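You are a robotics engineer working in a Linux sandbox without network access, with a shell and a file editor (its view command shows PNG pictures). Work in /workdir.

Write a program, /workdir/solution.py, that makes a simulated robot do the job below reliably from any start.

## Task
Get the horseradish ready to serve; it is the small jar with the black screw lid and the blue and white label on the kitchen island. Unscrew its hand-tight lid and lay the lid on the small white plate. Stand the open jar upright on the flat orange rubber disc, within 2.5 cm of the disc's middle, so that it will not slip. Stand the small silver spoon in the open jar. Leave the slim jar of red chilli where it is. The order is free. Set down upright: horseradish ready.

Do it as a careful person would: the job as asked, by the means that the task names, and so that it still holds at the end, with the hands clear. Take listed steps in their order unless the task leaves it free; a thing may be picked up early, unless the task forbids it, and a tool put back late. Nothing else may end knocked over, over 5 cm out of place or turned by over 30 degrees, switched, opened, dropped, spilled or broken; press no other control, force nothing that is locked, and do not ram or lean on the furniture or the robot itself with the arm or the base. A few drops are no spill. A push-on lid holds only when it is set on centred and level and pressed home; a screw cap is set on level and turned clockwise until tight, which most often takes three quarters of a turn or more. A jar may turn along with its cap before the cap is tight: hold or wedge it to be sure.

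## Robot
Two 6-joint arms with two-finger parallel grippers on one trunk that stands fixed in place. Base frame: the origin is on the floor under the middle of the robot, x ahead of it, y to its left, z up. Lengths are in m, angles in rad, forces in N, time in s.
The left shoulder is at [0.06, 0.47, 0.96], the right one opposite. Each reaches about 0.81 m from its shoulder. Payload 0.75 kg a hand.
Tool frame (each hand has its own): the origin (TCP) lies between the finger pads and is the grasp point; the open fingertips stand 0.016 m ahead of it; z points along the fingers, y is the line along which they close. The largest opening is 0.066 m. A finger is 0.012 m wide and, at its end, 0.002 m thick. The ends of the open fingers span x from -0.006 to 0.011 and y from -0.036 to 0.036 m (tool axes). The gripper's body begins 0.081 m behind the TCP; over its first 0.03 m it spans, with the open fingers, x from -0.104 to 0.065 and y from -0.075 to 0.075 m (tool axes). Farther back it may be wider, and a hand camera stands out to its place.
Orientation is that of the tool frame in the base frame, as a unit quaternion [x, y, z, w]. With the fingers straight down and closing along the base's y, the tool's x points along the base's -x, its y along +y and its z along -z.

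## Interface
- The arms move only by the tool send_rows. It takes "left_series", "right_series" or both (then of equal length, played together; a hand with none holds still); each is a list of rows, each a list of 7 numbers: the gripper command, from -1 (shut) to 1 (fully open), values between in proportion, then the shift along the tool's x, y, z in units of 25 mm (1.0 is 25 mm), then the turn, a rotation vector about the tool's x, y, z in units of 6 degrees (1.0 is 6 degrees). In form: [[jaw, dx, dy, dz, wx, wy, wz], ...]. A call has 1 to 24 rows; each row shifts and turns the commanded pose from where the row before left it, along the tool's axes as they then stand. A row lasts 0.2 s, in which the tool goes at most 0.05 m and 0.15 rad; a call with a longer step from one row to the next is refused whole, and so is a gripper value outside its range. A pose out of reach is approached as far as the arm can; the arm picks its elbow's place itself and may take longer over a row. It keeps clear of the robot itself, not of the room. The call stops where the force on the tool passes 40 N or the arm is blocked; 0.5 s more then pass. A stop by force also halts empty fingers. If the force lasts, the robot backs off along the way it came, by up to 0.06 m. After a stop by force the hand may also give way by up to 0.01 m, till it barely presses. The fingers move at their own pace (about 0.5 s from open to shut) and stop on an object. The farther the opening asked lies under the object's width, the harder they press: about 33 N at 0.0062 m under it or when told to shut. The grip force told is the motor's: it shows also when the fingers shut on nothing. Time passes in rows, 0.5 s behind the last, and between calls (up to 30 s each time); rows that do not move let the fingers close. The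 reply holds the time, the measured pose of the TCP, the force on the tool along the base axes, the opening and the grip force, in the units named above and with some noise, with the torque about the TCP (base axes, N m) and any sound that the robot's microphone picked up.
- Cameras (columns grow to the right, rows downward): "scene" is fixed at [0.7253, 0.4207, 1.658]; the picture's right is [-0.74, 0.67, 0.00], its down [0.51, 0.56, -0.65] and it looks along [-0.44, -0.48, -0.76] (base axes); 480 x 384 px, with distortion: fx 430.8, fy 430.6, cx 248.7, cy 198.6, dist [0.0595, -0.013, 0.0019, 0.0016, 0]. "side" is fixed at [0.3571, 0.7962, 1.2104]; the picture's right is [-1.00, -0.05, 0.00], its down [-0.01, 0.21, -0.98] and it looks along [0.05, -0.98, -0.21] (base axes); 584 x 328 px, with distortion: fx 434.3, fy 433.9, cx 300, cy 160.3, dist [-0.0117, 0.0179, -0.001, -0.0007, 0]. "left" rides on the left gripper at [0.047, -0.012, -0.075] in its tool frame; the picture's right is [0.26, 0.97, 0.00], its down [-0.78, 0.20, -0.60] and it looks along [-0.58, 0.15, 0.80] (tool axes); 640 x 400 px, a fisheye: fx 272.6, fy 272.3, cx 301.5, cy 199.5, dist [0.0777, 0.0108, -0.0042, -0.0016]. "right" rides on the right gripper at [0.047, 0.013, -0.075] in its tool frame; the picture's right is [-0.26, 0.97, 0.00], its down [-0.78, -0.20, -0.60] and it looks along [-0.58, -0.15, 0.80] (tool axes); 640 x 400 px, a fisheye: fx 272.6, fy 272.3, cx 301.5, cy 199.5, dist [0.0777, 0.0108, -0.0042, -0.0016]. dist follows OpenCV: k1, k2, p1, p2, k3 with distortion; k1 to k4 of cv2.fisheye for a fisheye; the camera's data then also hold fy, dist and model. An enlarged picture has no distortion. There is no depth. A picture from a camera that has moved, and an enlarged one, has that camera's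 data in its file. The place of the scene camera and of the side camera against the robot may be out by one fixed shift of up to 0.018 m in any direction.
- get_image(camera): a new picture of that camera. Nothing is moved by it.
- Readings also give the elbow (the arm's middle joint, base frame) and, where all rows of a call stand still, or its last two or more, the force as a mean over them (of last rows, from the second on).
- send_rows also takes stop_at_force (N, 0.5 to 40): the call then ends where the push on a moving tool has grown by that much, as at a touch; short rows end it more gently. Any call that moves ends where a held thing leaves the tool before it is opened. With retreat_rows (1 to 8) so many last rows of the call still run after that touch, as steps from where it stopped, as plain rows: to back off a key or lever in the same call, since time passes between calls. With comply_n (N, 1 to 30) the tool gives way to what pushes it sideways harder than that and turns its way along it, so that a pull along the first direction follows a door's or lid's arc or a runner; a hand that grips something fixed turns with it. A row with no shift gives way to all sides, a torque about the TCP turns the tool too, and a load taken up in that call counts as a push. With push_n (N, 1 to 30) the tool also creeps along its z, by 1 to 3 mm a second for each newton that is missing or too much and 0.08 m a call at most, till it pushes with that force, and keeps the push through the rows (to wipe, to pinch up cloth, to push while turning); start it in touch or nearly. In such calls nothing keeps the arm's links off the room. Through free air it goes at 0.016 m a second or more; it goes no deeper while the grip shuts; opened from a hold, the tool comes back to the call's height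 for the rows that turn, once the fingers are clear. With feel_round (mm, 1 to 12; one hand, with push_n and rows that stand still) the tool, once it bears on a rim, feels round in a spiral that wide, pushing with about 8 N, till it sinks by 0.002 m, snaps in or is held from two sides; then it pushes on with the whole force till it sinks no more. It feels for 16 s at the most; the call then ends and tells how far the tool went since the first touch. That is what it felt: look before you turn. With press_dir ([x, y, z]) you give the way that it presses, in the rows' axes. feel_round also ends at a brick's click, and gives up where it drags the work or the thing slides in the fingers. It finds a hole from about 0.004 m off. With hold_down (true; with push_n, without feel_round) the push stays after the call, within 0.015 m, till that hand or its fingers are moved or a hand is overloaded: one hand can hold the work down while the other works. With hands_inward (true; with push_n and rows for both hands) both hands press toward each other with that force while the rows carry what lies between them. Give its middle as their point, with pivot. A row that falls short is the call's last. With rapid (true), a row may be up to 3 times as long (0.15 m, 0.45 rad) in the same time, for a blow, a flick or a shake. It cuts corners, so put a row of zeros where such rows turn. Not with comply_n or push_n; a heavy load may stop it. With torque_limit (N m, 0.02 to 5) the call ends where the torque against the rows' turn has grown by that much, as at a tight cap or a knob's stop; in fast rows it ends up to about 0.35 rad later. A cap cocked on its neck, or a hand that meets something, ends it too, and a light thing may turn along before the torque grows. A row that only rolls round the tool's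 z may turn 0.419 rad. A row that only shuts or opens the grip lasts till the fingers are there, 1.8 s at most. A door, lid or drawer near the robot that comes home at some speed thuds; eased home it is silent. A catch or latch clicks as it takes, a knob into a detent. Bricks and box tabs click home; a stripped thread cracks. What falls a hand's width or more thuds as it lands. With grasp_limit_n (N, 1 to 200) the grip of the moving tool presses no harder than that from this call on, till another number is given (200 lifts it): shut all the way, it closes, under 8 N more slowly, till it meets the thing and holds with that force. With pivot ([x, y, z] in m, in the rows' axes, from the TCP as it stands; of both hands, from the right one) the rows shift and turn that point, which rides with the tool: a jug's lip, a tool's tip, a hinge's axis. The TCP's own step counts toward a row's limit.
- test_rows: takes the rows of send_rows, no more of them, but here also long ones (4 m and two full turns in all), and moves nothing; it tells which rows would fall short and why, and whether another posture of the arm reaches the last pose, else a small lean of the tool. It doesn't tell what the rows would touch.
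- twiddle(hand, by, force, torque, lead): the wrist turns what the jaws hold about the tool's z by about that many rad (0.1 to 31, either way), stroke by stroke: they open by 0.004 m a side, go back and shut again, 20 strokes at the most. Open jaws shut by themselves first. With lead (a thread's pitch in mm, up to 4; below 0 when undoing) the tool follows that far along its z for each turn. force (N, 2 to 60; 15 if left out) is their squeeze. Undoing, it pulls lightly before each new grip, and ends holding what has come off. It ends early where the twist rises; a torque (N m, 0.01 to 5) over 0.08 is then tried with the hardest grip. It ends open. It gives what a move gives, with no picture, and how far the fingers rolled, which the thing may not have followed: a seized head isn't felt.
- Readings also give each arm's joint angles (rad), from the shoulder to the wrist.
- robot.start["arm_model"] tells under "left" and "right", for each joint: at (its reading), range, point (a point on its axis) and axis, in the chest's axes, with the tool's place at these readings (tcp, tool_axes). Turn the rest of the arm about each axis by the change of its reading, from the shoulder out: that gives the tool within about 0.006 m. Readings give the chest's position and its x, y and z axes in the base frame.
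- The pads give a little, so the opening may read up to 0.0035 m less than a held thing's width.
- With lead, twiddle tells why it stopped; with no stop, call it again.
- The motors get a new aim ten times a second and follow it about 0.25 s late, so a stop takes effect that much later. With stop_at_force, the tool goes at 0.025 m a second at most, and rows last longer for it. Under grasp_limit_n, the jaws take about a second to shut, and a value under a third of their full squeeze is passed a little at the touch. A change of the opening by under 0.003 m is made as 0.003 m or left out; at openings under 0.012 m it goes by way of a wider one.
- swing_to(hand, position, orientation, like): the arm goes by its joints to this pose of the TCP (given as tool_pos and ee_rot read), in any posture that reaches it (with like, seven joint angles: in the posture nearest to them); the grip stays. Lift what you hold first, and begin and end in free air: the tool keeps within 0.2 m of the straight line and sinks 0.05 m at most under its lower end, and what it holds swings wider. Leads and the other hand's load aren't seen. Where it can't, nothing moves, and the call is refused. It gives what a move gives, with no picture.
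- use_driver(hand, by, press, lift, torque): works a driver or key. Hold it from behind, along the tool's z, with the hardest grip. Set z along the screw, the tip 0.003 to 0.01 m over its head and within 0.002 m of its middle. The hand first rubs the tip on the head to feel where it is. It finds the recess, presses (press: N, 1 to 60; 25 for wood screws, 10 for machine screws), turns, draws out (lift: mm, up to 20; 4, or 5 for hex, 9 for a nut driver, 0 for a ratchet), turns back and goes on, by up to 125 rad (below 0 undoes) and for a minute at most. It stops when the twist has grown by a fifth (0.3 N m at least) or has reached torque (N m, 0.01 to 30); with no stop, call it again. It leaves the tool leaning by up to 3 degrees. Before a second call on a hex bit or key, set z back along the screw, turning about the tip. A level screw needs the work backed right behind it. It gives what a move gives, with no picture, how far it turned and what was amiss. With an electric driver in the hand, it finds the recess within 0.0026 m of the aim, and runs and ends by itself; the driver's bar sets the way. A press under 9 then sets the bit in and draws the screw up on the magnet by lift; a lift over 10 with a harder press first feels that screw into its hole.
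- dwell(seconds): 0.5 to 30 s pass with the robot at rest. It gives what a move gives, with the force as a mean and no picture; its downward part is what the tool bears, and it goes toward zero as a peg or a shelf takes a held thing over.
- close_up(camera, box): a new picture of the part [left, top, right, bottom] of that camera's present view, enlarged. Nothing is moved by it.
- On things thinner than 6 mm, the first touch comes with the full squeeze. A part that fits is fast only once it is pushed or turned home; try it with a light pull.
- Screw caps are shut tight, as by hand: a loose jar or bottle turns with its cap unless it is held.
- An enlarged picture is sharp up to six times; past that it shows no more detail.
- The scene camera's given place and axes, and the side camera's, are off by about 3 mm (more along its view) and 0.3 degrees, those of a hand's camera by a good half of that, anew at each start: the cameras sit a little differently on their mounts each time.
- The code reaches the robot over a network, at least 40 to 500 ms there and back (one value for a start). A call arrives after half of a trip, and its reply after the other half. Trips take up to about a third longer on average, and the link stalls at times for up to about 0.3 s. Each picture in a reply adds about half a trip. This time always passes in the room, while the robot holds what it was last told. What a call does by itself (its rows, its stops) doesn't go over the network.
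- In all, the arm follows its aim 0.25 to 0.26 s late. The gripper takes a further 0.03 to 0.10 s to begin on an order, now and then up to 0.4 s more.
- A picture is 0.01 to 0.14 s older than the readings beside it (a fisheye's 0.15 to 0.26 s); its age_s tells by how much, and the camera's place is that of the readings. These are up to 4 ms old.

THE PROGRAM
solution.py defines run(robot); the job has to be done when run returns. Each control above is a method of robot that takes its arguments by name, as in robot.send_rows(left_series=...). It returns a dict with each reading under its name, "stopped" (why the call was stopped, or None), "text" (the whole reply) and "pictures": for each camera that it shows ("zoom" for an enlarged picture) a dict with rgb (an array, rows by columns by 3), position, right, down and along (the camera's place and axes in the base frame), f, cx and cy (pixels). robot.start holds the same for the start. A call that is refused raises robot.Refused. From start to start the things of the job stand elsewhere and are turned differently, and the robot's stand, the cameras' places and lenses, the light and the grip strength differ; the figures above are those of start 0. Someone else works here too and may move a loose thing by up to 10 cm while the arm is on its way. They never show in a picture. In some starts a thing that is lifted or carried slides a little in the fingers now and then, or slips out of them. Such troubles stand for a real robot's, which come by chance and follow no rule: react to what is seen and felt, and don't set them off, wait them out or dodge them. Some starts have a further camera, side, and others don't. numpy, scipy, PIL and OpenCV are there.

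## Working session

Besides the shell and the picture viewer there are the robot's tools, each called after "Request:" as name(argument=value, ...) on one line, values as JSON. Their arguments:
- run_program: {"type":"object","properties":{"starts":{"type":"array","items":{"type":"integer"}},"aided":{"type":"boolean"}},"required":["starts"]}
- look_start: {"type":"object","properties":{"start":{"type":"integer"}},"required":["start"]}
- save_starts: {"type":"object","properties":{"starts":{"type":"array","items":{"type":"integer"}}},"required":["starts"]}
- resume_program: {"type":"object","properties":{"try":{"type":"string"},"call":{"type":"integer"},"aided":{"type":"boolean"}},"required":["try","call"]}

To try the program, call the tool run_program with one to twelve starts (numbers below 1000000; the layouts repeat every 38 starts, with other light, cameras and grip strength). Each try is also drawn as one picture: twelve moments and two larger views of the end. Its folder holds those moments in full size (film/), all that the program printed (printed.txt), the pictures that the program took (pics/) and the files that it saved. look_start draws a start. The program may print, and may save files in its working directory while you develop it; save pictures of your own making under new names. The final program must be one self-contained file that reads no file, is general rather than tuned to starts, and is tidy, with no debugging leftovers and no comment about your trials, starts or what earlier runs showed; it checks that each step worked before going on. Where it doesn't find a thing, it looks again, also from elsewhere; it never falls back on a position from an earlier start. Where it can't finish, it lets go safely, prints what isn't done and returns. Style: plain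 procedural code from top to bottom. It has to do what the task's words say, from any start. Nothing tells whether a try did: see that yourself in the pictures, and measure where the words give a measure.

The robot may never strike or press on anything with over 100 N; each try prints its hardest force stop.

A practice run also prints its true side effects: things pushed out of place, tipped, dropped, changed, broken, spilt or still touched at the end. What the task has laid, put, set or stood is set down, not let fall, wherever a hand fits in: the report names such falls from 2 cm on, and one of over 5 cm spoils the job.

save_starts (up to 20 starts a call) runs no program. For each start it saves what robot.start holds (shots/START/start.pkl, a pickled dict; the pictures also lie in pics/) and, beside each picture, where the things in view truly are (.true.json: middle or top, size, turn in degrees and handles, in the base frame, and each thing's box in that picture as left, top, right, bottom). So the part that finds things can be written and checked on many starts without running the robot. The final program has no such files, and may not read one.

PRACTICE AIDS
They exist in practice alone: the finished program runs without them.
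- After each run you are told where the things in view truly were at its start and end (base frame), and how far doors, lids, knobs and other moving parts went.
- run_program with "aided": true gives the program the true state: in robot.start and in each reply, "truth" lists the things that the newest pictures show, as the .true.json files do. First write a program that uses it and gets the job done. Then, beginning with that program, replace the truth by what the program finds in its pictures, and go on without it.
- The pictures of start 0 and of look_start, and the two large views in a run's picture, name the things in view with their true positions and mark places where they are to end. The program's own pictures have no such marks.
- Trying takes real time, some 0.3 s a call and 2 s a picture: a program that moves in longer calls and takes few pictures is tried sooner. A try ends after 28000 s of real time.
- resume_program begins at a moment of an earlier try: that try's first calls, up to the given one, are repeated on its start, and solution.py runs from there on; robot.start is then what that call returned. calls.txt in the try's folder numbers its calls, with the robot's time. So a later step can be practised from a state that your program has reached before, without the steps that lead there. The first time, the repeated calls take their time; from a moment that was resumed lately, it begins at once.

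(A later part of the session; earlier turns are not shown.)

```bash
cd /workdir && cat src/c_filter.py src/d_motion.py
```

```text
# ---------------------------------------------------------------- what is where

def reading(s, hand):
    """The tool's pose as the motors tell it."""
    return frame(s["reply"][hand + "_tool_pos"], Rotation.from_quat(s["reply"][hand + "_ee_rot"]).as_matrix())


def opening(s, hand):
    return s["reply"][hand + "_opening"]


def where(s, name, poses=None):
    """The true pose of a hand or a thing in the base frame."""
    poses = poses or s["pose"]
    if name in HANDS:
        return reading(s, name) @ poses[name]
    holder = s["holder"].get(name)
    return where(s, holder, poses) @ poses[name] if holder else poses[name]


def spot(s, name):
    return where(s, name)[:3, 3]


def camera_pose(s, view, poses=None):
    camera = view["camera"]
    mount = reading(s, camera) if camera in HANDS else frame(view["position"])
    return mount @ (poses or s["pose"])[camera] @ np.linalg.inv(mount) @ view["pose"]


def changed(s, change):
    return {name: nudged(pose, change[SLOT[name]]) if change[SLOT[name]].any() else pose
            for name, pose in s["pose"].items()}


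def doubt(s, name, spread):
    """Widen the uncertainty of a pose by so much along and about each axis."""
    s["cov"][SLOT[name], SLOT[name]] += np.diag(np.square(spread))


def assume(s, name, pose, spread, holder=None):
    """Start afresh with a pose, in the base frame or in that of the hand that holds the thing."""
    s["pose"][name], s["holder"][name] = pose, holder
    s["cov"][SLOT[name], :] = s["cov"][:, SLOT[name]] = 0
    doubt(s, name, spread)


def resting(name, spread):
    """The uncertainty of a thing that lies level somewhere within spread."""
    return [spread, spread, 0.002 if name == "lid" else 0.0004, 0.003, 0.003, 8 * spread if name == "spoon" else 0.001]


def shape_of(s, name):
    return name if name != "jar" else "open jar" if s["open"] else "shut jar"


def believable(shape, fit):
    """Whether enough of a fitted outline lies on edges, and the colour inside it is the thing's."""
    if fit is None or fit["seen"] < 0.45 or fit["quality"] < 0.55:
        return False
    red, green, blue = fit["colour"]
    if shape == "disc":
        return red > 70 and green < 0.72 * red and blue < 0.95 * green
    if shape in ("plate", "spoon"):
        return red > 90 and green > 0.78 * red and blue > 0.7 * red
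    return shape == "open jar" or (red < 140 and blue > 0.8 * red - 8)


def follow(s, view, name):
    """Fit a thing near where it is expected."""
    def seen_at(change):
        poses = changed(s, change)
        return np.linalg.inv(camera_pose(s, view, poses)) @ where(s, name, poses)

    guess = seen_at(np.zeros(len(s["cov"])))
    spots = pixels(view, placed(guess, outline(view, shape_of(s, name), guess)[0][1]))
    if guess[2, 3] < 0.01 or sample(view["usable"], spots, 0).mean() < 0.35:
        return None
    slope = np.stack([seen_at(1e-4 * unit)[:3, 3] - guess[:3, 3] for unit in np.eye(len(s["cov"]))], 1) / 1e-4
    spread = np.sqrt(np.linalg.eigvalsh(slope @ s["cov"] @ slope.T)[-1])
    wobble = np.sqrt(max(np.diag(s["cov"])[SLOT[body]][3:5].max() for body in (view["camera"], name)))
    fit = trace(view, shape_of(s, name), guess, np.clip(3 * spread, 0.005, 0.04), np.clip(1.5 * wobble, DEG, 8 * DEG))
    return fit if believable(shape_of(s, name), fit) else None


def seek(s, view, name):
    """Search the whole work area for a thing, and start afresh with it if it is there."""
    shape, camera = shape_of(s, name), camera_pose(s, view)
    wobble = np.sqrt(np.diag(s["cov"])[SLOT[view["camera"]]][3:].max())
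    for pose in candidates(view, shape, camera, TABLE):
        fit = trace(view, shape, np.linalg.inv(camera) @ pose, 0.015, max(1.5 * wobble, DEG))
        if believable(shape, fit):
            assume(s, name, pose, resting(name, 0.05))
            return fit
    return None


def look(s, camera, *wanted):
    """Take a picture and update all that it shows; tells whether the wanted things were found."""
    view = make_view(s, camera, s["robot"].get_image(camera=camera)["pictures"][camera])
    for hand in HANDS:
        posture = joints_now(s, hand)
        travel = min(np.abs(posture - s["posture"][hand]).max(), 1.0)
        doubt(s, hand, np.repeat([0.0002 + 0.003 * travel, (0.1 + 1.3 * travel) * DEG], 3))
        s["posture"][hand] = posture
    fits = {}
    for name in ("plate", "disc", "jar", "lid", "spoon"):
        fit = follow(s, view, name) if name in s["pose"] else None
        if fit is None and name in wanted and not s["holder"].get(name):
            fit = seek(s, view, name)
        if fit is not None:
            fits[name] = fit

    def misses(trial):
        poses = changed(s, trial)
        to_camera = np.linalg.inv(camera_pose(s, view, poses))
        return np.concatenate([
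            np.sum((pixels(view, placed(to_camera @ where(s, name, poses), fit["points"])) - fit["spots"])
                   * fit["normals"], 1) for name, fit in fits.items()]) / 1.5

    if fits:
        information = np.linalg.inv(s["cov"])
        change, _ = solve(misses, information, np.zeros(len(information)), 5.0)
        change, gained = solve(misses, information, change, 0.6)
        s["pose"], s["cov"] = changed(s, change), np.linalg.inv(information + gained)
    return all(name in fits for name in wanted)


# ---------------------------------------------------------------- the arms

def arm_of(start, hand):
    """Link lengths and joint ranges from the robot's own model."""
    model = start["arm_model"][hand]
    shoulder, elbow, wrist = (np.array(model["point"][k]) for k in (1, 3, 5))
    upper, lower = np.linalg.norm(elbow - shoulder), np.linalg.norm(wrist - elbow)
    return {
        "side": 1 if hand == "left" else -1, "shoulder": shoulder + start["chest position"],
        "upper": upper, "lower": lower, "hand": np.linalg.norm(model["tcp"] - wrist),
        "crank": model["at"][3] - np.arccos((elbow - shoulder) @ (wrist - elbow) / (upper * lower)),
        "range": np.delete(model["range"], 2, 0),
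        # How far a joint's aim must lead it against friction, going down and going up.
        "lead": np.array([[-0.003, 0.003], [-0.025, 0.009], [-0.010, 0.005], [0, 0], [-0.006, 0.003], [0, 0]]),
    }


def forward(arm, joints):
    heading, rise, bend = -arm["side"] * joints[0], np.pi / 2 - arm["crank"] - joints[1], joints[2] - arm["crank"]
    forearm = pointing(heading, bend - rise)
    axes = forearm @ Rotation.from_euler("ZYZ", joints[3:] * [-arm["side"], 1, -arm["side"]]).as_matrix()
    return frame(arm["shoulder"] + arm["upper"] * pointing(heading, -rise)[:, 2] + arm["lower"] * forearm[:, 2]
                 + arm["hand"] * axes[:, 2], axes)


def inverse(arm, pose, near=None):
    """Joint angles for a pose, nearest to given ones; an arm that falls short comes out straight."""
    wrist = pose[:3, 3] - arm["hand"] * pose[:3, 2] - arm["shoulder"]
    upper, lower = arm["upper"], arm["lower"]
    bend = np.arccos(np.clip((wrist @ wrist - upper ** 2 - lower ** 2) / (2 * upper * lower), -1, 1))
    rise = np.arctan2(wrist[2], np.hypot(*wrist[:2])) + np.arctan2(lower * np.sin(bend), upper + lower * np.cos(bend))
    rest = pointing(heading_of(wrist), bend - rise).T @ pose[:3, :3]
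    angles = np.array([-arm["side"] * np.arctan2(rest[1, 2], rest[0, 2]), np.arccos(np.clip(rest[2, 2], -1, 1)),
                       -arm["side"] * np.arctan2(rest[2, 1], -rest[2, 0])])
    if near is not None:
        options = [near[3:] + (option - near[3:] + np.pi) % (2 * np.pi) - np.pi
                   for option in (angles, angles * [1, -1, 1] + [np.pi, 0, np.pi])]
        angles = min(options, key=lambda option: np.abs(option - near[3:]).sum())
    return np.r_[-arm["side"] * heading_of(wrist), np.pi / 2 - arm["crank"] - rise, bend + arm["crank"], angles]


def joints_now(s, hand):
    return inverse(s["arm"][hand], reading(s, hand), np.delete(s["reply"][hand + "_joint angles"], 2))


def room(arm, joints):
    """How far (rad) the joints are from their ends and from a stretched elbow."""
    return min((joints - arm["range"][:, 0]).min(), (arm["range"][:, 1] - joints).min(), joints[2] - arm["crank"] - 0.2)


def ease(s, hand, poses):
    """The least room that the joints have at any of these true poses, a straight wrist counting as none."""
    arm, unbiased = s["arm"][hand], np.linalg.inv(s["pose"][hand])
    postures = [inverse(arm, pose @ unbiased) for pose in poses]
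    return min(min(room(arm, joints), joints[4] - 0.1) for joints in postures)


def send(s, hand, aims):
    """Play commanded poses as rows; tells whether they all ran."""
    rows = []
    for aim in aims:
        last = s["aim"][hand]
        change = np.r_[aim[:3, 3] - last[:3, 3], turn_between(last, aim)]
        count = int(max(np.linalg.norm(change[:3]) / 0.045, np.linalg.norm(change[3:]) / 0.14)) + 1
        for k in range(count):
            axes = nudged(last, change * k / count)[:3, :3]
            rows.append([s["jaw"][hand], *(axes.T @ change[:3] / count / 0.025), *(axes.T @ change[3:] / count / (6 * DEG))])
        s["aim"][hand] = aim
    for first in range(0, len(rows), 24):
        s["reply"] = s["robot"].send_rows(**{hand + "_series": np.array(rows[first:first + 24]).tolist()})
        if s["reply"]["stopped"] or "as far as the arm can" in s["reply"]["text"]:
            s["aim"][hand] = forward(s["arm"][hand], joints_now(s, hand) + s["arm"][hand]["lead"].mean(1))
            return False
    return True


def move(s, hand, *goals, step=0.015, free=True):
    """Go straight through true poses, each joint's aim leading it by its friction.

    A move through free air also learns these leads. Tells whether the move ran to its end.
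    """
    arm, pose, joints = s["arm"][hand], reading(s, hand), joints_now(s, hand)
    lead = inverse(arm, s["aim"][hand], joints) - joints
    anchor, way, aims = joints, np.full(6, -1), []
    for goal in goals:
        goal = goal @ np.linalg.inv(s["pose"][hand])
        change = np.r_[goal[:3, 3] - pose[:3, 3], turn_between(pose, goal)]
        count = int(max(np.linalg.norm(change[:3]) / step, np.linalg.norm(change[3:]) / (6 * step))) + 1
        for k in range(1, count + 1):
            ahead = inverse(arm, nudged(pose, change * k / count), joints)
            moving = np.abs(ahead - anchor) > 0.0008
            way, anchor = np.where(moving, ahead > anchor, way), np.where(moving, ahead, anchor)
            lead = np.where(moving, arm["lead"][np.arange(6), way], lead)
            if not aims:
                aims.append(joints + lead)
            aims.append(ahead + lead)
            joints = ahead
        pose = goal
    floor = arm["range"][:, 0] + [0, 0, arm["crank"] + 0.05, 0, 0, 0] + 0.01
    if not send(s, hand, [forward(arm, np.clip(aim, floor, arm["range"][:, 1] - 0.01)) for aim in aims]):
        return False
    if free:
        short = np.clip(joints - joints_now(s, hand), -0.012, 0.012)
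        for joint in (0, 1, 2, 4):
            if way[joint] >= 0:
                arm["lead"][joint] += short[joint] * np.where([0, 1] == way[joint], 0.8, 0.25)
    return True


def settle(s, hand, goal, within=0.001, step=0.015):
    """Move to a true pose in free air and correct what friction leaves."""
    for attempt in range(6):
        now = where(s, hand)
        if np.linalg.norm(turn_between(now, goal)) < 0.8 * DEG:
            if np.linalg.norm(now[:3, 3] - goal[:3, 3]) < within:
                break
            if attempt:
                goal = frame(goal[:3, 3], now[:3, :3])
        if not move(s, hand, goal, step=step):
            return False
    return True


def swing(s, hand, goal):
    """Go by the joints to a true pose well above the things."""
    aim = goal @ np.linalg.inv(s["pose"][hand])
    s["reply"] = s["robot"].swing_to(hand=hand, position=aim[:3, 3].tolist(),
                                     orientation=Rotation.from_matrix(aim[:3, :3]).as_quat().tolist(),
                                     like=np.insert(inverse(s["arm"][hand], aim), 2, 0).tolist())
    s["aim"][hand] = aim
    return not s["reply"]["stopped"]


def set_jaws(s, hand, width):
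    s["jaw"][hand] = float(np.clip(2 * width / FULL_OPENING - 1, -1, 1))
    send(s, hand, [s["aim"][hand]])
    return opening(s, hand)
```

```bash
cd /workdir && cat src/e_task.py dev/hook.py dev/build.sh dev/mont.py
```

```text
# ---------------------------------------------------------------- the job

def jar_grasp(foot, heading, back=0.0, up=0.0):
    axes = pointing(heading, 24 * DEG)
    return frame(foot + UP * (0.038 + up) - 0.006 * axes[:, 2] - back * level(heading), axes)


def lid_grasp(foot, heading, up=0.0):
    axes = pointing(heading, 65 * DEG)
    return frame(foot + UP * (0.007 + up) - 0.009 * axes[:, 2], axes)


def plan_headings(s, foot):
    best = (-np.inf,)
    for left in np.arange(-130, -45, 5) * DEG:
        left_ease = ease(s, "left", [jar_grasp(foot, left), jar_grasp(foot, left, 0.09, 0.05)])
        for skew in (0, 10, 20):
            span = left + np.pi + (np.array([-28, 28]) - skew) * DEG
            right_ease = ease(s, "right", [lid_grasp(foot + UP * LID_SEAT, h, up) for h in span for up in (0, 0.025)])
            best = max(best, (min(left_ease, right_ease, 0.3) - 0.004 * skew - 0.02 * abs(left + 90 * DEG), left, tuple(span)))
    return best


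def run(robot):
    s = {"robot": robot, "reply": robot.start, "open": False, "pose": {}, "holder": {},
         "cov": np.eye(6 * len(BODIES)) * 1e-6, "jaw": {hand: 1.0 for hand in HANDS},
         "arm": {hand: arm_of(robot.start, hand) for hand in HANDS}}
    s["aim"] = {hand: reading(s, hand) for hand in HANDS}
    s["posture"] = {hand: joints_now(s, hand) for hand in HANDS}
    for hand in HANDS:
        assume(s, hand, np.eye(4), np.repeat([0.004, 2.5 * DEG], 3))
    assume(s, "scene", np.eye(4), np.repeat([0.008, 0.3 * DEG], 3))
    look(s, "scene", "plate", "disc", "spoon")
    swing(s, "right", frame([0.40, -0.22, 1.13], pointing(45 * DEG, 62 * DEG)))
    look(s, "right", "jar", "plate")
    swing(s, "left", frame([0.42, 0.17, 1.10], pointing(-70 * DEG, 60 * DEG)))
    look(s, "left", "disc")
    score, left, span = plan_headings(s, spot(s, "jar"))
    print("plan", score, left / DEG, np.array(span) / DEG)
    move(s, "right", lid_grasp(spot(s, "jar") + UP * LID_SEAT - 0.04 * level(span[0]), span[0], 0.06), step=0.03)
    look(s, "right", "jar")
    move(s, "left", jar_grasp(spot(s, "jar"), left, 0.10, 0.06), step=0.03)
    look(s, "left", "jar")
    for back, up, within in ((0.055, 0.015, 0.003), (0.025, 0.0, 0.001), (0, 0, 0.001)):
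        settle(s, "left", jar_grasp(spot(s, "jar"), left, back, up), within)
        look(s, "left", "jar")
    print("left grip", set_jaws(s, "left", 0), s["reply"]["left_gripper_force"])
    doubt(s, "jar", resting("jar", 0.002))
    look(s, "left", "jar")
    for up, within in ((0.025, 0.002), (0, 0.001)):
        settle(s, "right", lid_grasp(spot(s, "jar") + UP * LID_SEAT, span[0], up), within)
        look(s, "right", "jar")
    look(s, "scene")
    for stroke in range(9):
        foot = spot(s, "jar") + UP * LID_SEAT
        print("right grip", set_jaws(s, "right", 0), s["reply"]["right_gripper_force"])
        move(s, "right", *[lid_grasp(foot, h) for h in np.linspace(*span, 12)[1:]], free=False)
        z0 = spot(s, "right")[2], spot(s, "left")[2]
        move(s, "right", shifted(where(s, "right"), UP * 0.008), free=False)
        print("RISE", (spot(s, "right")[2] - z0[0]) * 1000, (spot(s, "left")[2] - z0[1]) * 1000)
        look(s, "left", "jar")
        if spot(s, "right")[2] - z0[0] - (spot(s, "left")[2] - z0[1]) > 0.005:
            break
        move(s, "right", shifted(where(s, "right"), UP * (z0[0] - spot(s, "right")[2] - 0.001)), free=False)
        set_jaws(s, "right", 0.064)
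        move(s, "right", *[lid_grasp(foot, h) for h in np.linspace(*span[::-1], 12)[1:]])
        look(s, "right", "jar")
        settle(s, "right", lid_grasp(spot(s, "jar") + UP * LID_SEAT, span[0]), 0.0015)
    move(s, "right", shifted(where(s, "right"), UP * 0.02), free=False)
    look(s, "left")
    look(s, "right")
    look(s, "scene")


# ======== development hook ========
import pickle as _pk, copy as _cp, time as _tm, traceback as _tb
np.set_printoptions(precision=1, suppress=True, linewidth=200)
_LOG = []
_f = lambda v: '[' + ' '.join('%.1f' % x for x in v) + ']'
def _wrap():
    g = globals()
    look0, trace0, send0, settle0, run0, view0, bel0 = g['look'], g['trace'], g['send'], g['settle'], g['run'], g['make_view'], g['believable']
    cur = {}
    def make_view(s, camera, picture):
        cur['pic'] = picture
        return view0(s, camera, picture)
    def believable(shape, fit, *a):
        ok = bel0(shape, fit, *a)
        if 'fits' in cur: cur['fits'].append((shape, ok, fit))
        return ok
    def look(s, camera, *wanted, **kw):
        snap = _cp.deepcopy({k: v for k, v in s.items() if k not in ('robot', 'reply')})
        snap['reply'] = {k: v for k, v in s['reply'].items() if k != 'pictures'}
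        cur['fits'] = []; t = _tm.process_time()
        out = look0(s, camera, *wanted, **kw)
        _LOG.append(dict(s=snap, camera=camera, wanted=wanted, kw=kw, pic=cur['pic'], fits=cur['fits'], after=_cp.deepcopy(s['pose'])))
        b = s['pose'][camera]
        txt = ' '.join('%s%s%.2f/%.1f' % (n[:6], '+' if ok else '-', f['quality'], f['seen']) if f else n + ' none' for n, ok, f in cur['fits'])
        pos = ' '.join(n + _f(spot(s, n) * 1000) for n in (wanted or [k for k in ('jar',) if k in s['pose']]) if n in s['pose'])
        print('L%d t%.0f %s %s | %s | bias %s %s | %s' % (len(_LOG) - 1, s['reply']['time_s'], camera, out, txt, _f(b[:3, 3] * 1000), _f(Rotation.from_matrix(b[:3, :3]).as_rotvec() / DEG), pos))
        return out
    def send(s, hand, aims, **kw):
        ok = send0(s, hand, aims, **kw)
        r = s['reply']; cur['n'] = cur.get('n', 0) + 1
        ends = ('_pos', '_rot', 'force', 'torque', 'opening', 'angles', 'elbow', 'axes', 'position', 'text', 'truth', 'pictures', 'time_s', 'z of')
        for k, v in r.items():
            if v and not k.endswith(ends): print('   >> t%.0f' % r['time_s'], k, ':', v)
        if VERBOSE: print('   send', hand, len(aims), 'at', _f(spot(s, hand) * 1000), 'F', r[hand + '_force'], 'T', r[hand + '_torque'], 'op', r[hand + '_opening'])
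        return ok
    def settle(s, hand, goal, *a, **kw):
        n = cur.get('n', 0); ok = settle0(s, hand, goal, *a, **kw)
        now = where(s, hand)
        print('   settle', hand, ok, 'calls', cur.get('n', 0) - n, 'err', _f((now[:3, 3] - goal[:3, 3]) * 1000), _f(turn_between(goal, now) / DEG))
        return ok
    def run(robot):
        try:
            run0(robot)
        except Exception:
            _tb.print_exc()
            print(_tb.format_exc())
        finally:
            _pk.dump(_LOG, open('log.pkl', 'wb'))
    g.update(look=look, send=send, settle=settle, run=run, make_view=make_view, believable=believable)
_wrap()
#!/bin/bash
# usage: build.sh [final|quiet|verbose]
cd /workdir
cat src/*.py > dev/clean.py
if [ "$1" = final ]; then cp dev/clean.py solution.py
else { cat dev/clean.py; echo; [ "$1" = verbose ] && echo "VERBOSE = True" || echo "VERBOSE = False"; cat dev/hook.py; } > solution.py; fi
python3 -m py_compile solution.py && rm -rf __pycache__
import sys,cv2,numpy as np
def mont(ims,cols,w,labels=None):
    out=[]
    h=int(round(w*ims[0].shape[0]/ims[0].shape[1]))
    for i,im in enumerate(ims):
        s=min(w/im.shape[1],h/im.shape[0])
        r=cv2.resize(im,None,fx=s,fy=s,interpolation=cv2.INTER_AREA if s<1 else cv2.INTER_CUBIC)
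        c=np.zeros((h,w,3),np.uint8); c[:r.shape[0],:r.shape[1]]=r[:h,:w]
        if labels: cv2.putText(c,str(labels[i]),(3,14),0,0.5,(0,255,255),1)
        out.append(c)
    while len(out)%cols: out.append(np.zeros_like(out[0]))
    return np.vstack([np.hstack(out[i:i+cols]) for i in range(0,len(out),cols)])
if __name__=='__main__':
    o,cols,w=sys.argv[1],int(sys.argv[2]),int(sys.argv[3]); fs=sys.argv[4:]
    cv2.imwrite(o,mont([cv2.imread(f) for f in fs],cols,w,['/'.join(f.replace('/pics','').split('/')[-2:])[:-4] for f in fs]))
```

```bash
cd /workdir && ls runs/006_start0 runs/006_start0/pics runs/006_start0/film && tail -20 runs/006_start0/printed.txt
```

```text
runs/006_start0:
calls.txt
film
film.png
log.pkl
pics
printed.txt
solution.py

runs/006_start0/film:
00_0s.png
01_13s.png
02_30s.png
03_43s.png
04_61s.png
05_79s.png
06_98s.png
07_119s.png
08_143s.png
09_160s.png
10_191s.png
11_203s.png

runs/006_start0/pics:
000_left.json
000_left.png
000_right.json
000_right.png
000_scene.json
000_scene.png
000_side.json
000_side.png
001_scene.json
001_scene.png
003_right.json
003_right.png
006_left.json
006_left.png
008_right.json
008_right.png
011_left.json
011_left.png
017_left.json
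017_left.png
023_left.json
023_left.png
029_left.json
029_left.png
031_left.json
031_left.png
035_right.json
035_right.png
043_right.json
043_right.png
044_scene.json
044_scene.png
049_left.json
049_left.png
054_right.json
054_right.png
061_left.json
061_left.png
066_right.json
066_right.png
073_left.json
073_left.png
078_right.json
078_right.png
083_left.json
083_left.png
088_right.json
088_right.png
093_left.json
093_left.png
098_right.json
098_right.png
104_left.json
104_left.png
109_right.json
109_right.png
117_left.json
117_left.png
122_right.json
122_right.png
133_left.json
133_left.png
138_right.json
138_right.png
145_left.json
145_left.png
150_right.json
150_right.png
158_left.json
158_left.png
159_right.json
159_right.png
161_scene.json
161_scene.png
right grip 0.0483 33.0
   send right 13 at [425.1 -113.2 991.5] F [-10.1, -10.8, -0.2] T [0.37, -0.52, -0.4] op 0.0429
   send right 2 at [425.8 -113.6 994.4] F [-6.0, -6.7, -12.2] T [0.36, -0.39, -0.23] op 0.0426
RISE 2.8094267497885683 3.0975662574317386
L28 t184 left False | plate none shut jar none shut j-0.41/0.7 | bias [3.2 -1.6 1.7] [-1.0 0.1 -0.9] | jar[415.7 -105.4 901.1]
   send right 2 at [428.3 -111.8 991.8] F [2.6, -2.8, 9.6] T [-0.1, 0.04, 0.07] op 0.0414
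   send right 1 at [426.2 -111.0 991.0] F [-2.2, -4.7, 8.7] T [-0.08, -0.14, -0.01] op 0.0642
   send right 12 at [413.6 -110.0 992.0] F [10.2, 5.6, 6.4] T [-0.23, 0.54, 0.3] op 0.0642
L29 t191 right False | disc none shut j-0.34/1.0 shut j-0.30/1.0 shut j-0.30/1.0 shut j-0.32/0.6 spoon none | bias [7.5 3.2 -5.6] [0.8 -1.5 3.9] | jar[415.7 -105.4 901.1]
   send right 2 at [413.4 -109.9 991.4] F [-12.2, -16.7, 0.6] T [0.43, -0.07, 0.21] op 0.0642
   send right 2 at [416.9 -109.2 991.9] F [-6.0, -6.2, 4.5] T [-0.36, 0.4, 0.26] op 0.0646
   send right 2 at [415.8 -109.9 991.7] F [13.4, 6.0, 5.3] T [-0.2, 0.52, 0.19] op 0.0642
   send right 2 at [415.3 -109.9 991.6] F [14.6, 5.6, 4.7] T [-0.21, 0.54, 0.21] op 0.0642
   send right 2 at [414.8 -110.1 992.0] F [6.3, -1.2, -0.2] T [0.38, -0.15, 0.13] op 0.0642
   send right 2 at [414.2 -110.2 992.5] F [1.8, -4.6, -2.8] T [0.35, -0.12, 0.03] op 0.0642
   settle right True calls 6 err [0.3 -1.4 0.2] [-1.2 -1.6 1.3]
   send right 3 at [409.3 -106.8 1005.1] F [0.3, 0.1, -7.4] T [0.21, -0.39, 0.01] op 0.0646
L30 t201 left True | plate none shut jar none | bias [3.2 -1.6 1.7] [-1.0 0.1 -0.9] | jar[415.7 -105.4 901.1]
L31 t201 right True | disc none shut j-0.40/1.0 spoon none | bias [7.5 3.2 -5.6] [0.8 -1.5 3.9] | jar[415.7 -105.4 901.1]
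L32 t201 scene True | plate+0.60/1.0 disc+1.00/1.0 shut j-0.40/1.0 spoon+0.56/1.0 | bias [4.1 16.6 -0.2] [-0.2 -0.1 0.1] | jar[415.6 -105.6 901.2]
```

View /workdir/runs/006_start0/film.png

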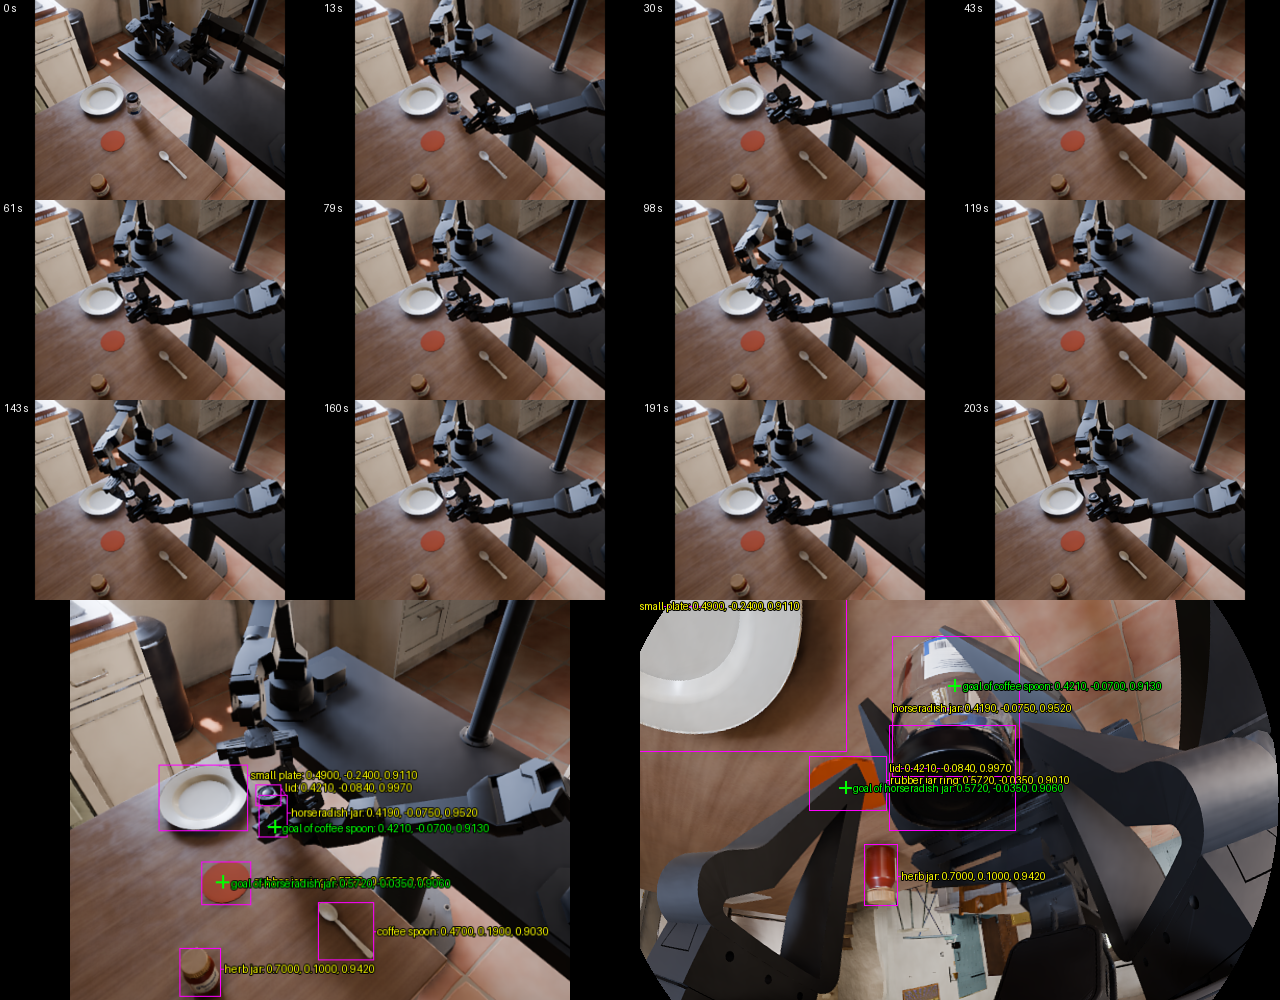

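```bash
cd /workdir && P=runs/006_start0/pics; python3 dev/mont.py dev/m1.png 3 640 $P/011_left.png $P/017_left.png $P/023_left.png $P/029_left.png $P/031_left.png $P/049_left.png $P/061_left.png $P/093_left.png $P/158_left.png; python3 dev/mont.py dev/m2.png 3 640 $P/008_right.png $P/035_right.png $P/043_right.png $P/054_right.png $P/066_right.png $P/078_right.png $P/098_right.png $P/122_right.png $P/159_right.png
```

```text
(no output)
```

View /workdir/dev/m1.png

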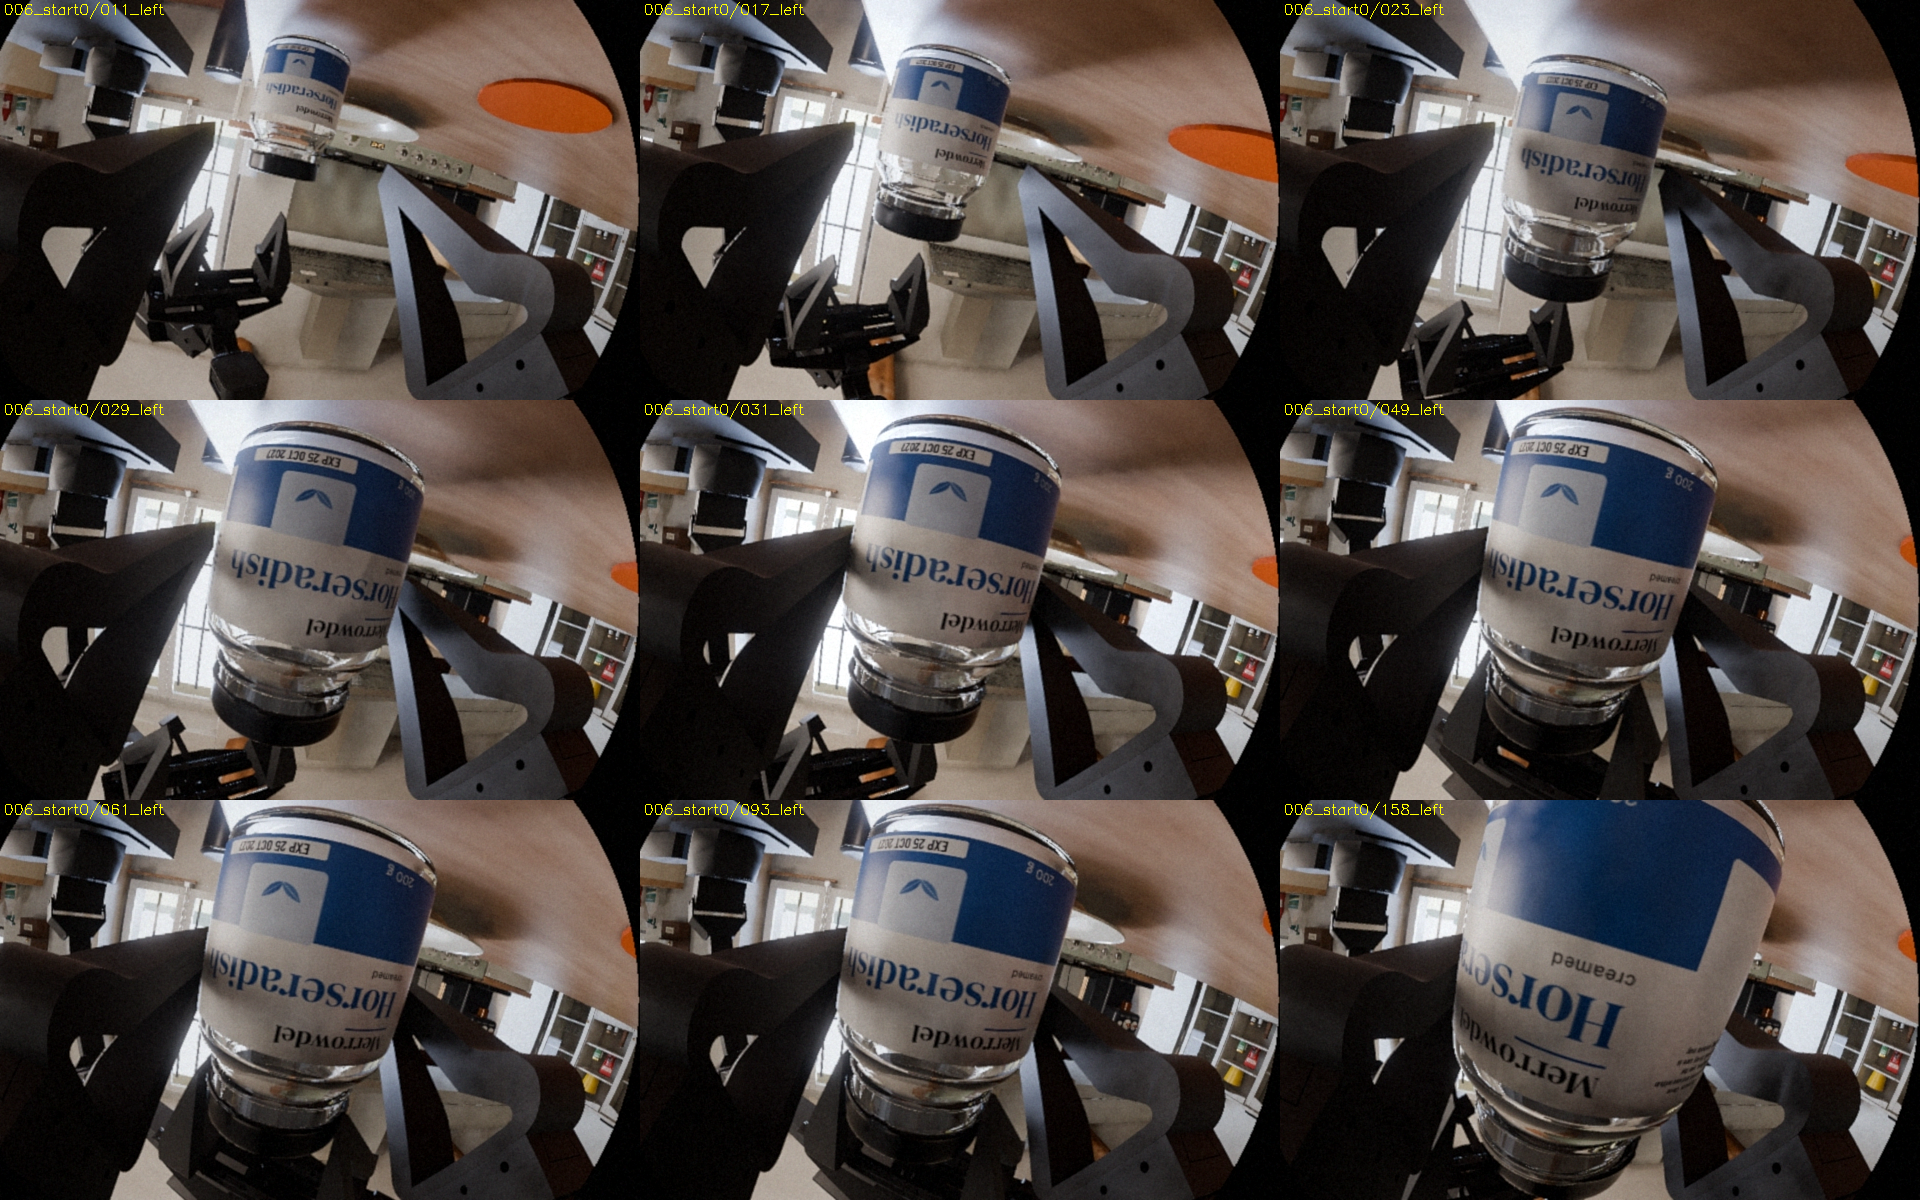

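View /workdir/dev/m2.png

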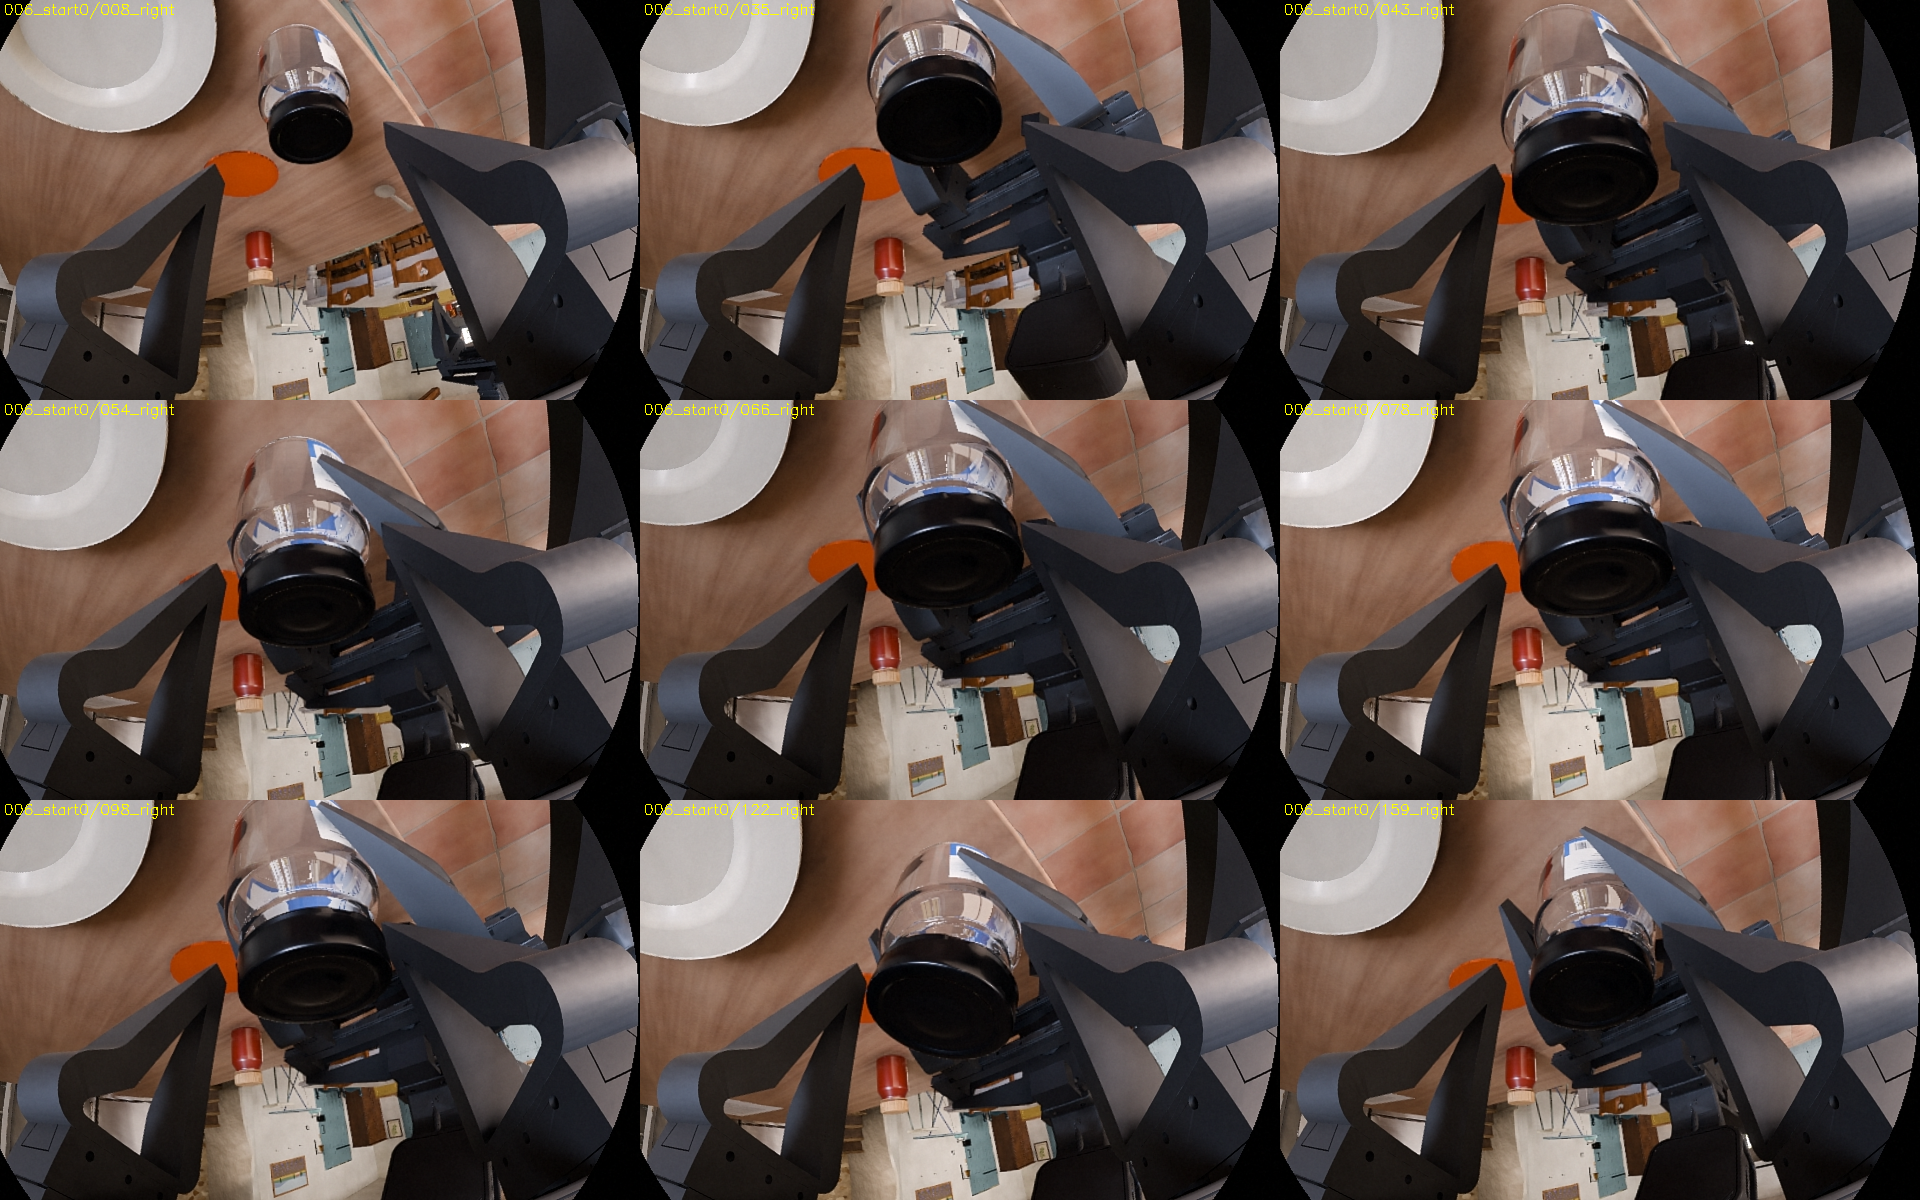

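```bash
cd /workdir && cat dev/coll.py dev/d1.py && python3 - <<'E'
import pickle,json,numpy as np
st=pickle.load(open('shots/0/start.pkl','rb'))
print(st['arm_model']['left']['range'])
print(json.dumps(json.load(open('shots/0/pics/000_scene.true.json')) if False else ''))
import glob
print(glob.glob('shots/0/*')+glob.glob('shots/0/*/*'))
E
cat $(ls shots/0/*/*scene.true.json shots/0/*scene.true.json 2>/dev/null | head -1); nproc; head -30 runs/006_start0/calls.txt | cut -c1-200
```

```text
import sys; sys.path.insert(0,'/workdir/dev')
from base import *
from scipy.spatial import cKDTree
def prism(poly,y0,y1,n=0.004):
    """poly in (x,z) mm, extruded in y; y0,y1 may be functions of z"""
    pts=[]
    poly=np.array(poly,float)
    lo,hi=poly.min(0),poly.max(0)
    g=np.array([(x,z) for x in np.arange(lo[0],hi[0]+1,4) for z in np.arange(lo[1],hi[1]+1,4) if cv2.pointPolygonTest(poly.astype('f4'),(x,z),False)>=0]).reshape(-1,2)
    e=np.vstack([np.linspace(a,b,int(np.linalg.norm(a-b)/3)+2) for a,b in zip(poly,np.roll(poly,1,0))])
    f=lambda y,z: y(z) if callable(y) else y
    for x,z in g: pts+= [(x,f(y0,z),z),(x,f(y1,z),z)]
    for x,z in e: pts+=[(x,y,z) for y in np.linspace(f(y0,z),f(y1,z),int(abs(f(y1,z)-f(y0,z))/4)+2)]
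    return np.array(pts)/1000
def hand(h,opening):
    o=opening*500-33
    s=1 if h=='right' else -1
    fin=prism([(-4,16),(9,16),(29,-35),(24,-55),(20,-80),(-20,-80),(-22,-52),(-29,-42)],lambda z:o+np.interp(z,[-80,-45,16],[40,38,33]),lambda z:o+np.interp(z,[-80,-45,-25,16],[60,61,55,35]))
    return np.vstack([fin,fin*[1,-1,1],prism([(-21,-80),(21,-80),(21,-104),(-21,-104)],-75,75),prism([(-34,-80),(33,-80),(33,-104),(-34,-104)],-35,35),
      prism([(-34,-104),(24,-104),(24,-200),(-34,-200)],-28,28),prism([(-102,-99),(-113,-123),(-65,-143),(-34,-135),(-34,-118),(-62,-116)],-23,23),
      prism([(30,-88),(46,-86),(57,-77),(66,-88),(51,-100),(30,-95)],s*13-12,s*13+12)])
HL,HR=hand('left',.06),hand('right',.06)
if __name__=='__main__':
    D=np.radians
    for th,hh,ahead in [(18,.045,.003),(22,.042,.003),(25,.04,.003)]:
        RL=ori(D(-60),D(th)); pL=np.array([0,0,hh])-ahead*RL[:,2]*[1,1,0]
        PL=HL@RL.T+pL; T=cKDTree(PL)
        print('theta',th,'lowest',PL[:,2].min())
        for tilt in [0,15,25,35]:
            o=''
            for az in range(-30,180,15):
                RR=ori(D(az),D(90-tilt)); pR=np.array([0,0,.081])-0.011*RR[:,2]
                o+='%3d:%2d '%(az,1000*T.query(HR@RR.T+pR)[0].min())
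            print(' tilt',tilt,o)
import pickle,json,glob,time,sys
exec(''.join(open('/workdir/src/'+f).read() for f in ('a_head.py','b_vision.py','d_read.py')))
np.set_printoptions(precision=3,suppress=True,linewidth=200)
def truth(s):
    T={}
    for f in glob.glob(f'/workdir/shots/{s%38}/pics/*.true.json'):
        for t in json.load(open(f))['things']: T[t['name']]=np.array(t.get('centre',t.get('top')))
    J=T['horseradish jar']*[1,1,0]+[0,0,.9]
    return {'shut jar':J,'plate':J+[.07,-.14,0],'disc':T['rubber jar ring']*[1,1,0]+[0,0,.9],'spoon':J+[.05,.29,0]}
if __name__=='__main__':
    out=[]
    for st in range(40):
        d=pickle.load(open(f'/workdir/shots/{st}/start.pkl','rb')); T=truth(st)
        for cam in ('scene','left','right'):
            v=make_view({'reply':d},cam,d['pictures'][cam])
            for shape in T:
                for k,c in enumerate(candidates(v,shape,v['pose'],TABLE)):
                    f=trace(v,shape,np.linalg.inv(v['pose'])@c,0.015,4*DEG)
                    if f is None: continue
                    W=v['pose']@f['pose']
                    out.append((st,cam,shape,k,np.linalg.norm((c[:3,3]-T[shape])[:2]),f['quality'],f['seen'],f['colour'],W[:3,3]-c[:3,3],heading_of(W[:3,0])/DEG))
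    pickle.dump(out,open('/workdir/dev/d1.pkl','wb'))
[[-3.05433, 3.05433], [-1.81514, 1.22173], [0.0, 0.0], [0.03491, 3.10669], [-3.05433, 3.05433], [-1.8326, 2.19911], [-3.05433, 3.05433]]
""
['shots/0/start.pkl', 'shots/0/pics', 'shots/0/pics/000_scene.png', 'shots/0/pics/000_left.json', 'shots/0/pics/000_left.png', 'shots/0/pics/000_side.true.json', 'shots/0/pics/000_scene.json', 'shots/0/pics/000_scene.true.json', 'shots/0/pics/000_right.true.json', 'shots/0/pics/000_right.png', 'shots/0/pics/000_left.true.json', 'shots/0/pics/000_side.json', 'shots/0/pics/000_right.json', 'shots/0/pics/000_side.png']
{"time_s": 0.0, "things": [{"name": "horseradish jar", "centre": [0.42, -0.1, 0.943], "size": [0.06, 0.06, 0.086], "yaw": -180.0, "tilt": 0, "foot_top_z": [0.9, 0.986], "box": [174, 189, 204, 222]}, {"name": "rubber jar ring", "centre": [0.572, -0.035, 0.901], "size": [0.092, 0.092, 0.003], "yaw": -29.0, "tilt": 0, "foot_top_z": [0.9, 0.903], "box": [126, 251, 173, 292]}, {"name": "coffee spoon", "centre": [0.47, 0.19, 0.903], "size": [0.135, 0.028, 0.006], "yaw": -90.0, "tilt": 0, "foot_top_z": [0.9, 0.906], "box": [238, 290, 291, 345]}, {"name": "mustard jar", "top": [0.42, -0.1, 0.904], "size": [0.04, 0.04], "yaw": -180.0}, {"name": "lid", "centre": [0.42, -0.1, 0.983], "size": [0.051, 0.051, 0.013], "yaw": 180.0, "tilt": 0, "foot_top_z": [0.976, 0.989], "box": [174, 176, 199, 198]}, {"name": "small plate", "centre": [0.49, -0.24, 0.911], "size": [0.19, 0.19, 0.022], "yaw": -180.0, "tilt": 0, "foot_top_z": [0.9, 0.922], "box": [85, 158, 170, 221]}]}2
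1 0.2 s get_image
2 3.5 s swing_to
3 3.8 s get_image
4 6.7 s swing_to
5 7.0 s get_image
6 9.8 s send_rows
7 10.1 s get_image
8 13.1 s send_rows
9 13.3 s get_image
10 15.8 s send_rows
11 17.0 s send_rows
12 18.2 s send_rows
13 19.4 s send_rows
14 19.7 s get_image
15 22.0 s send_rows
16 23.2 s send_rows
17 24.4 s send_rows
18 25.5 s send_rows
19 25.8 s get_image
20 28.0 s send_rows
21 29.2 s send_rows
22 30.4 s send_rows
23 31.6 s send_rows
24 31.9 s get_image
25 34.4 s send_rows
26 34.6 s get_image
27 37.0 s send_rows
28 38.2 s send_rows
29 38.5 s get_image
30 40.3 s send_rows
```

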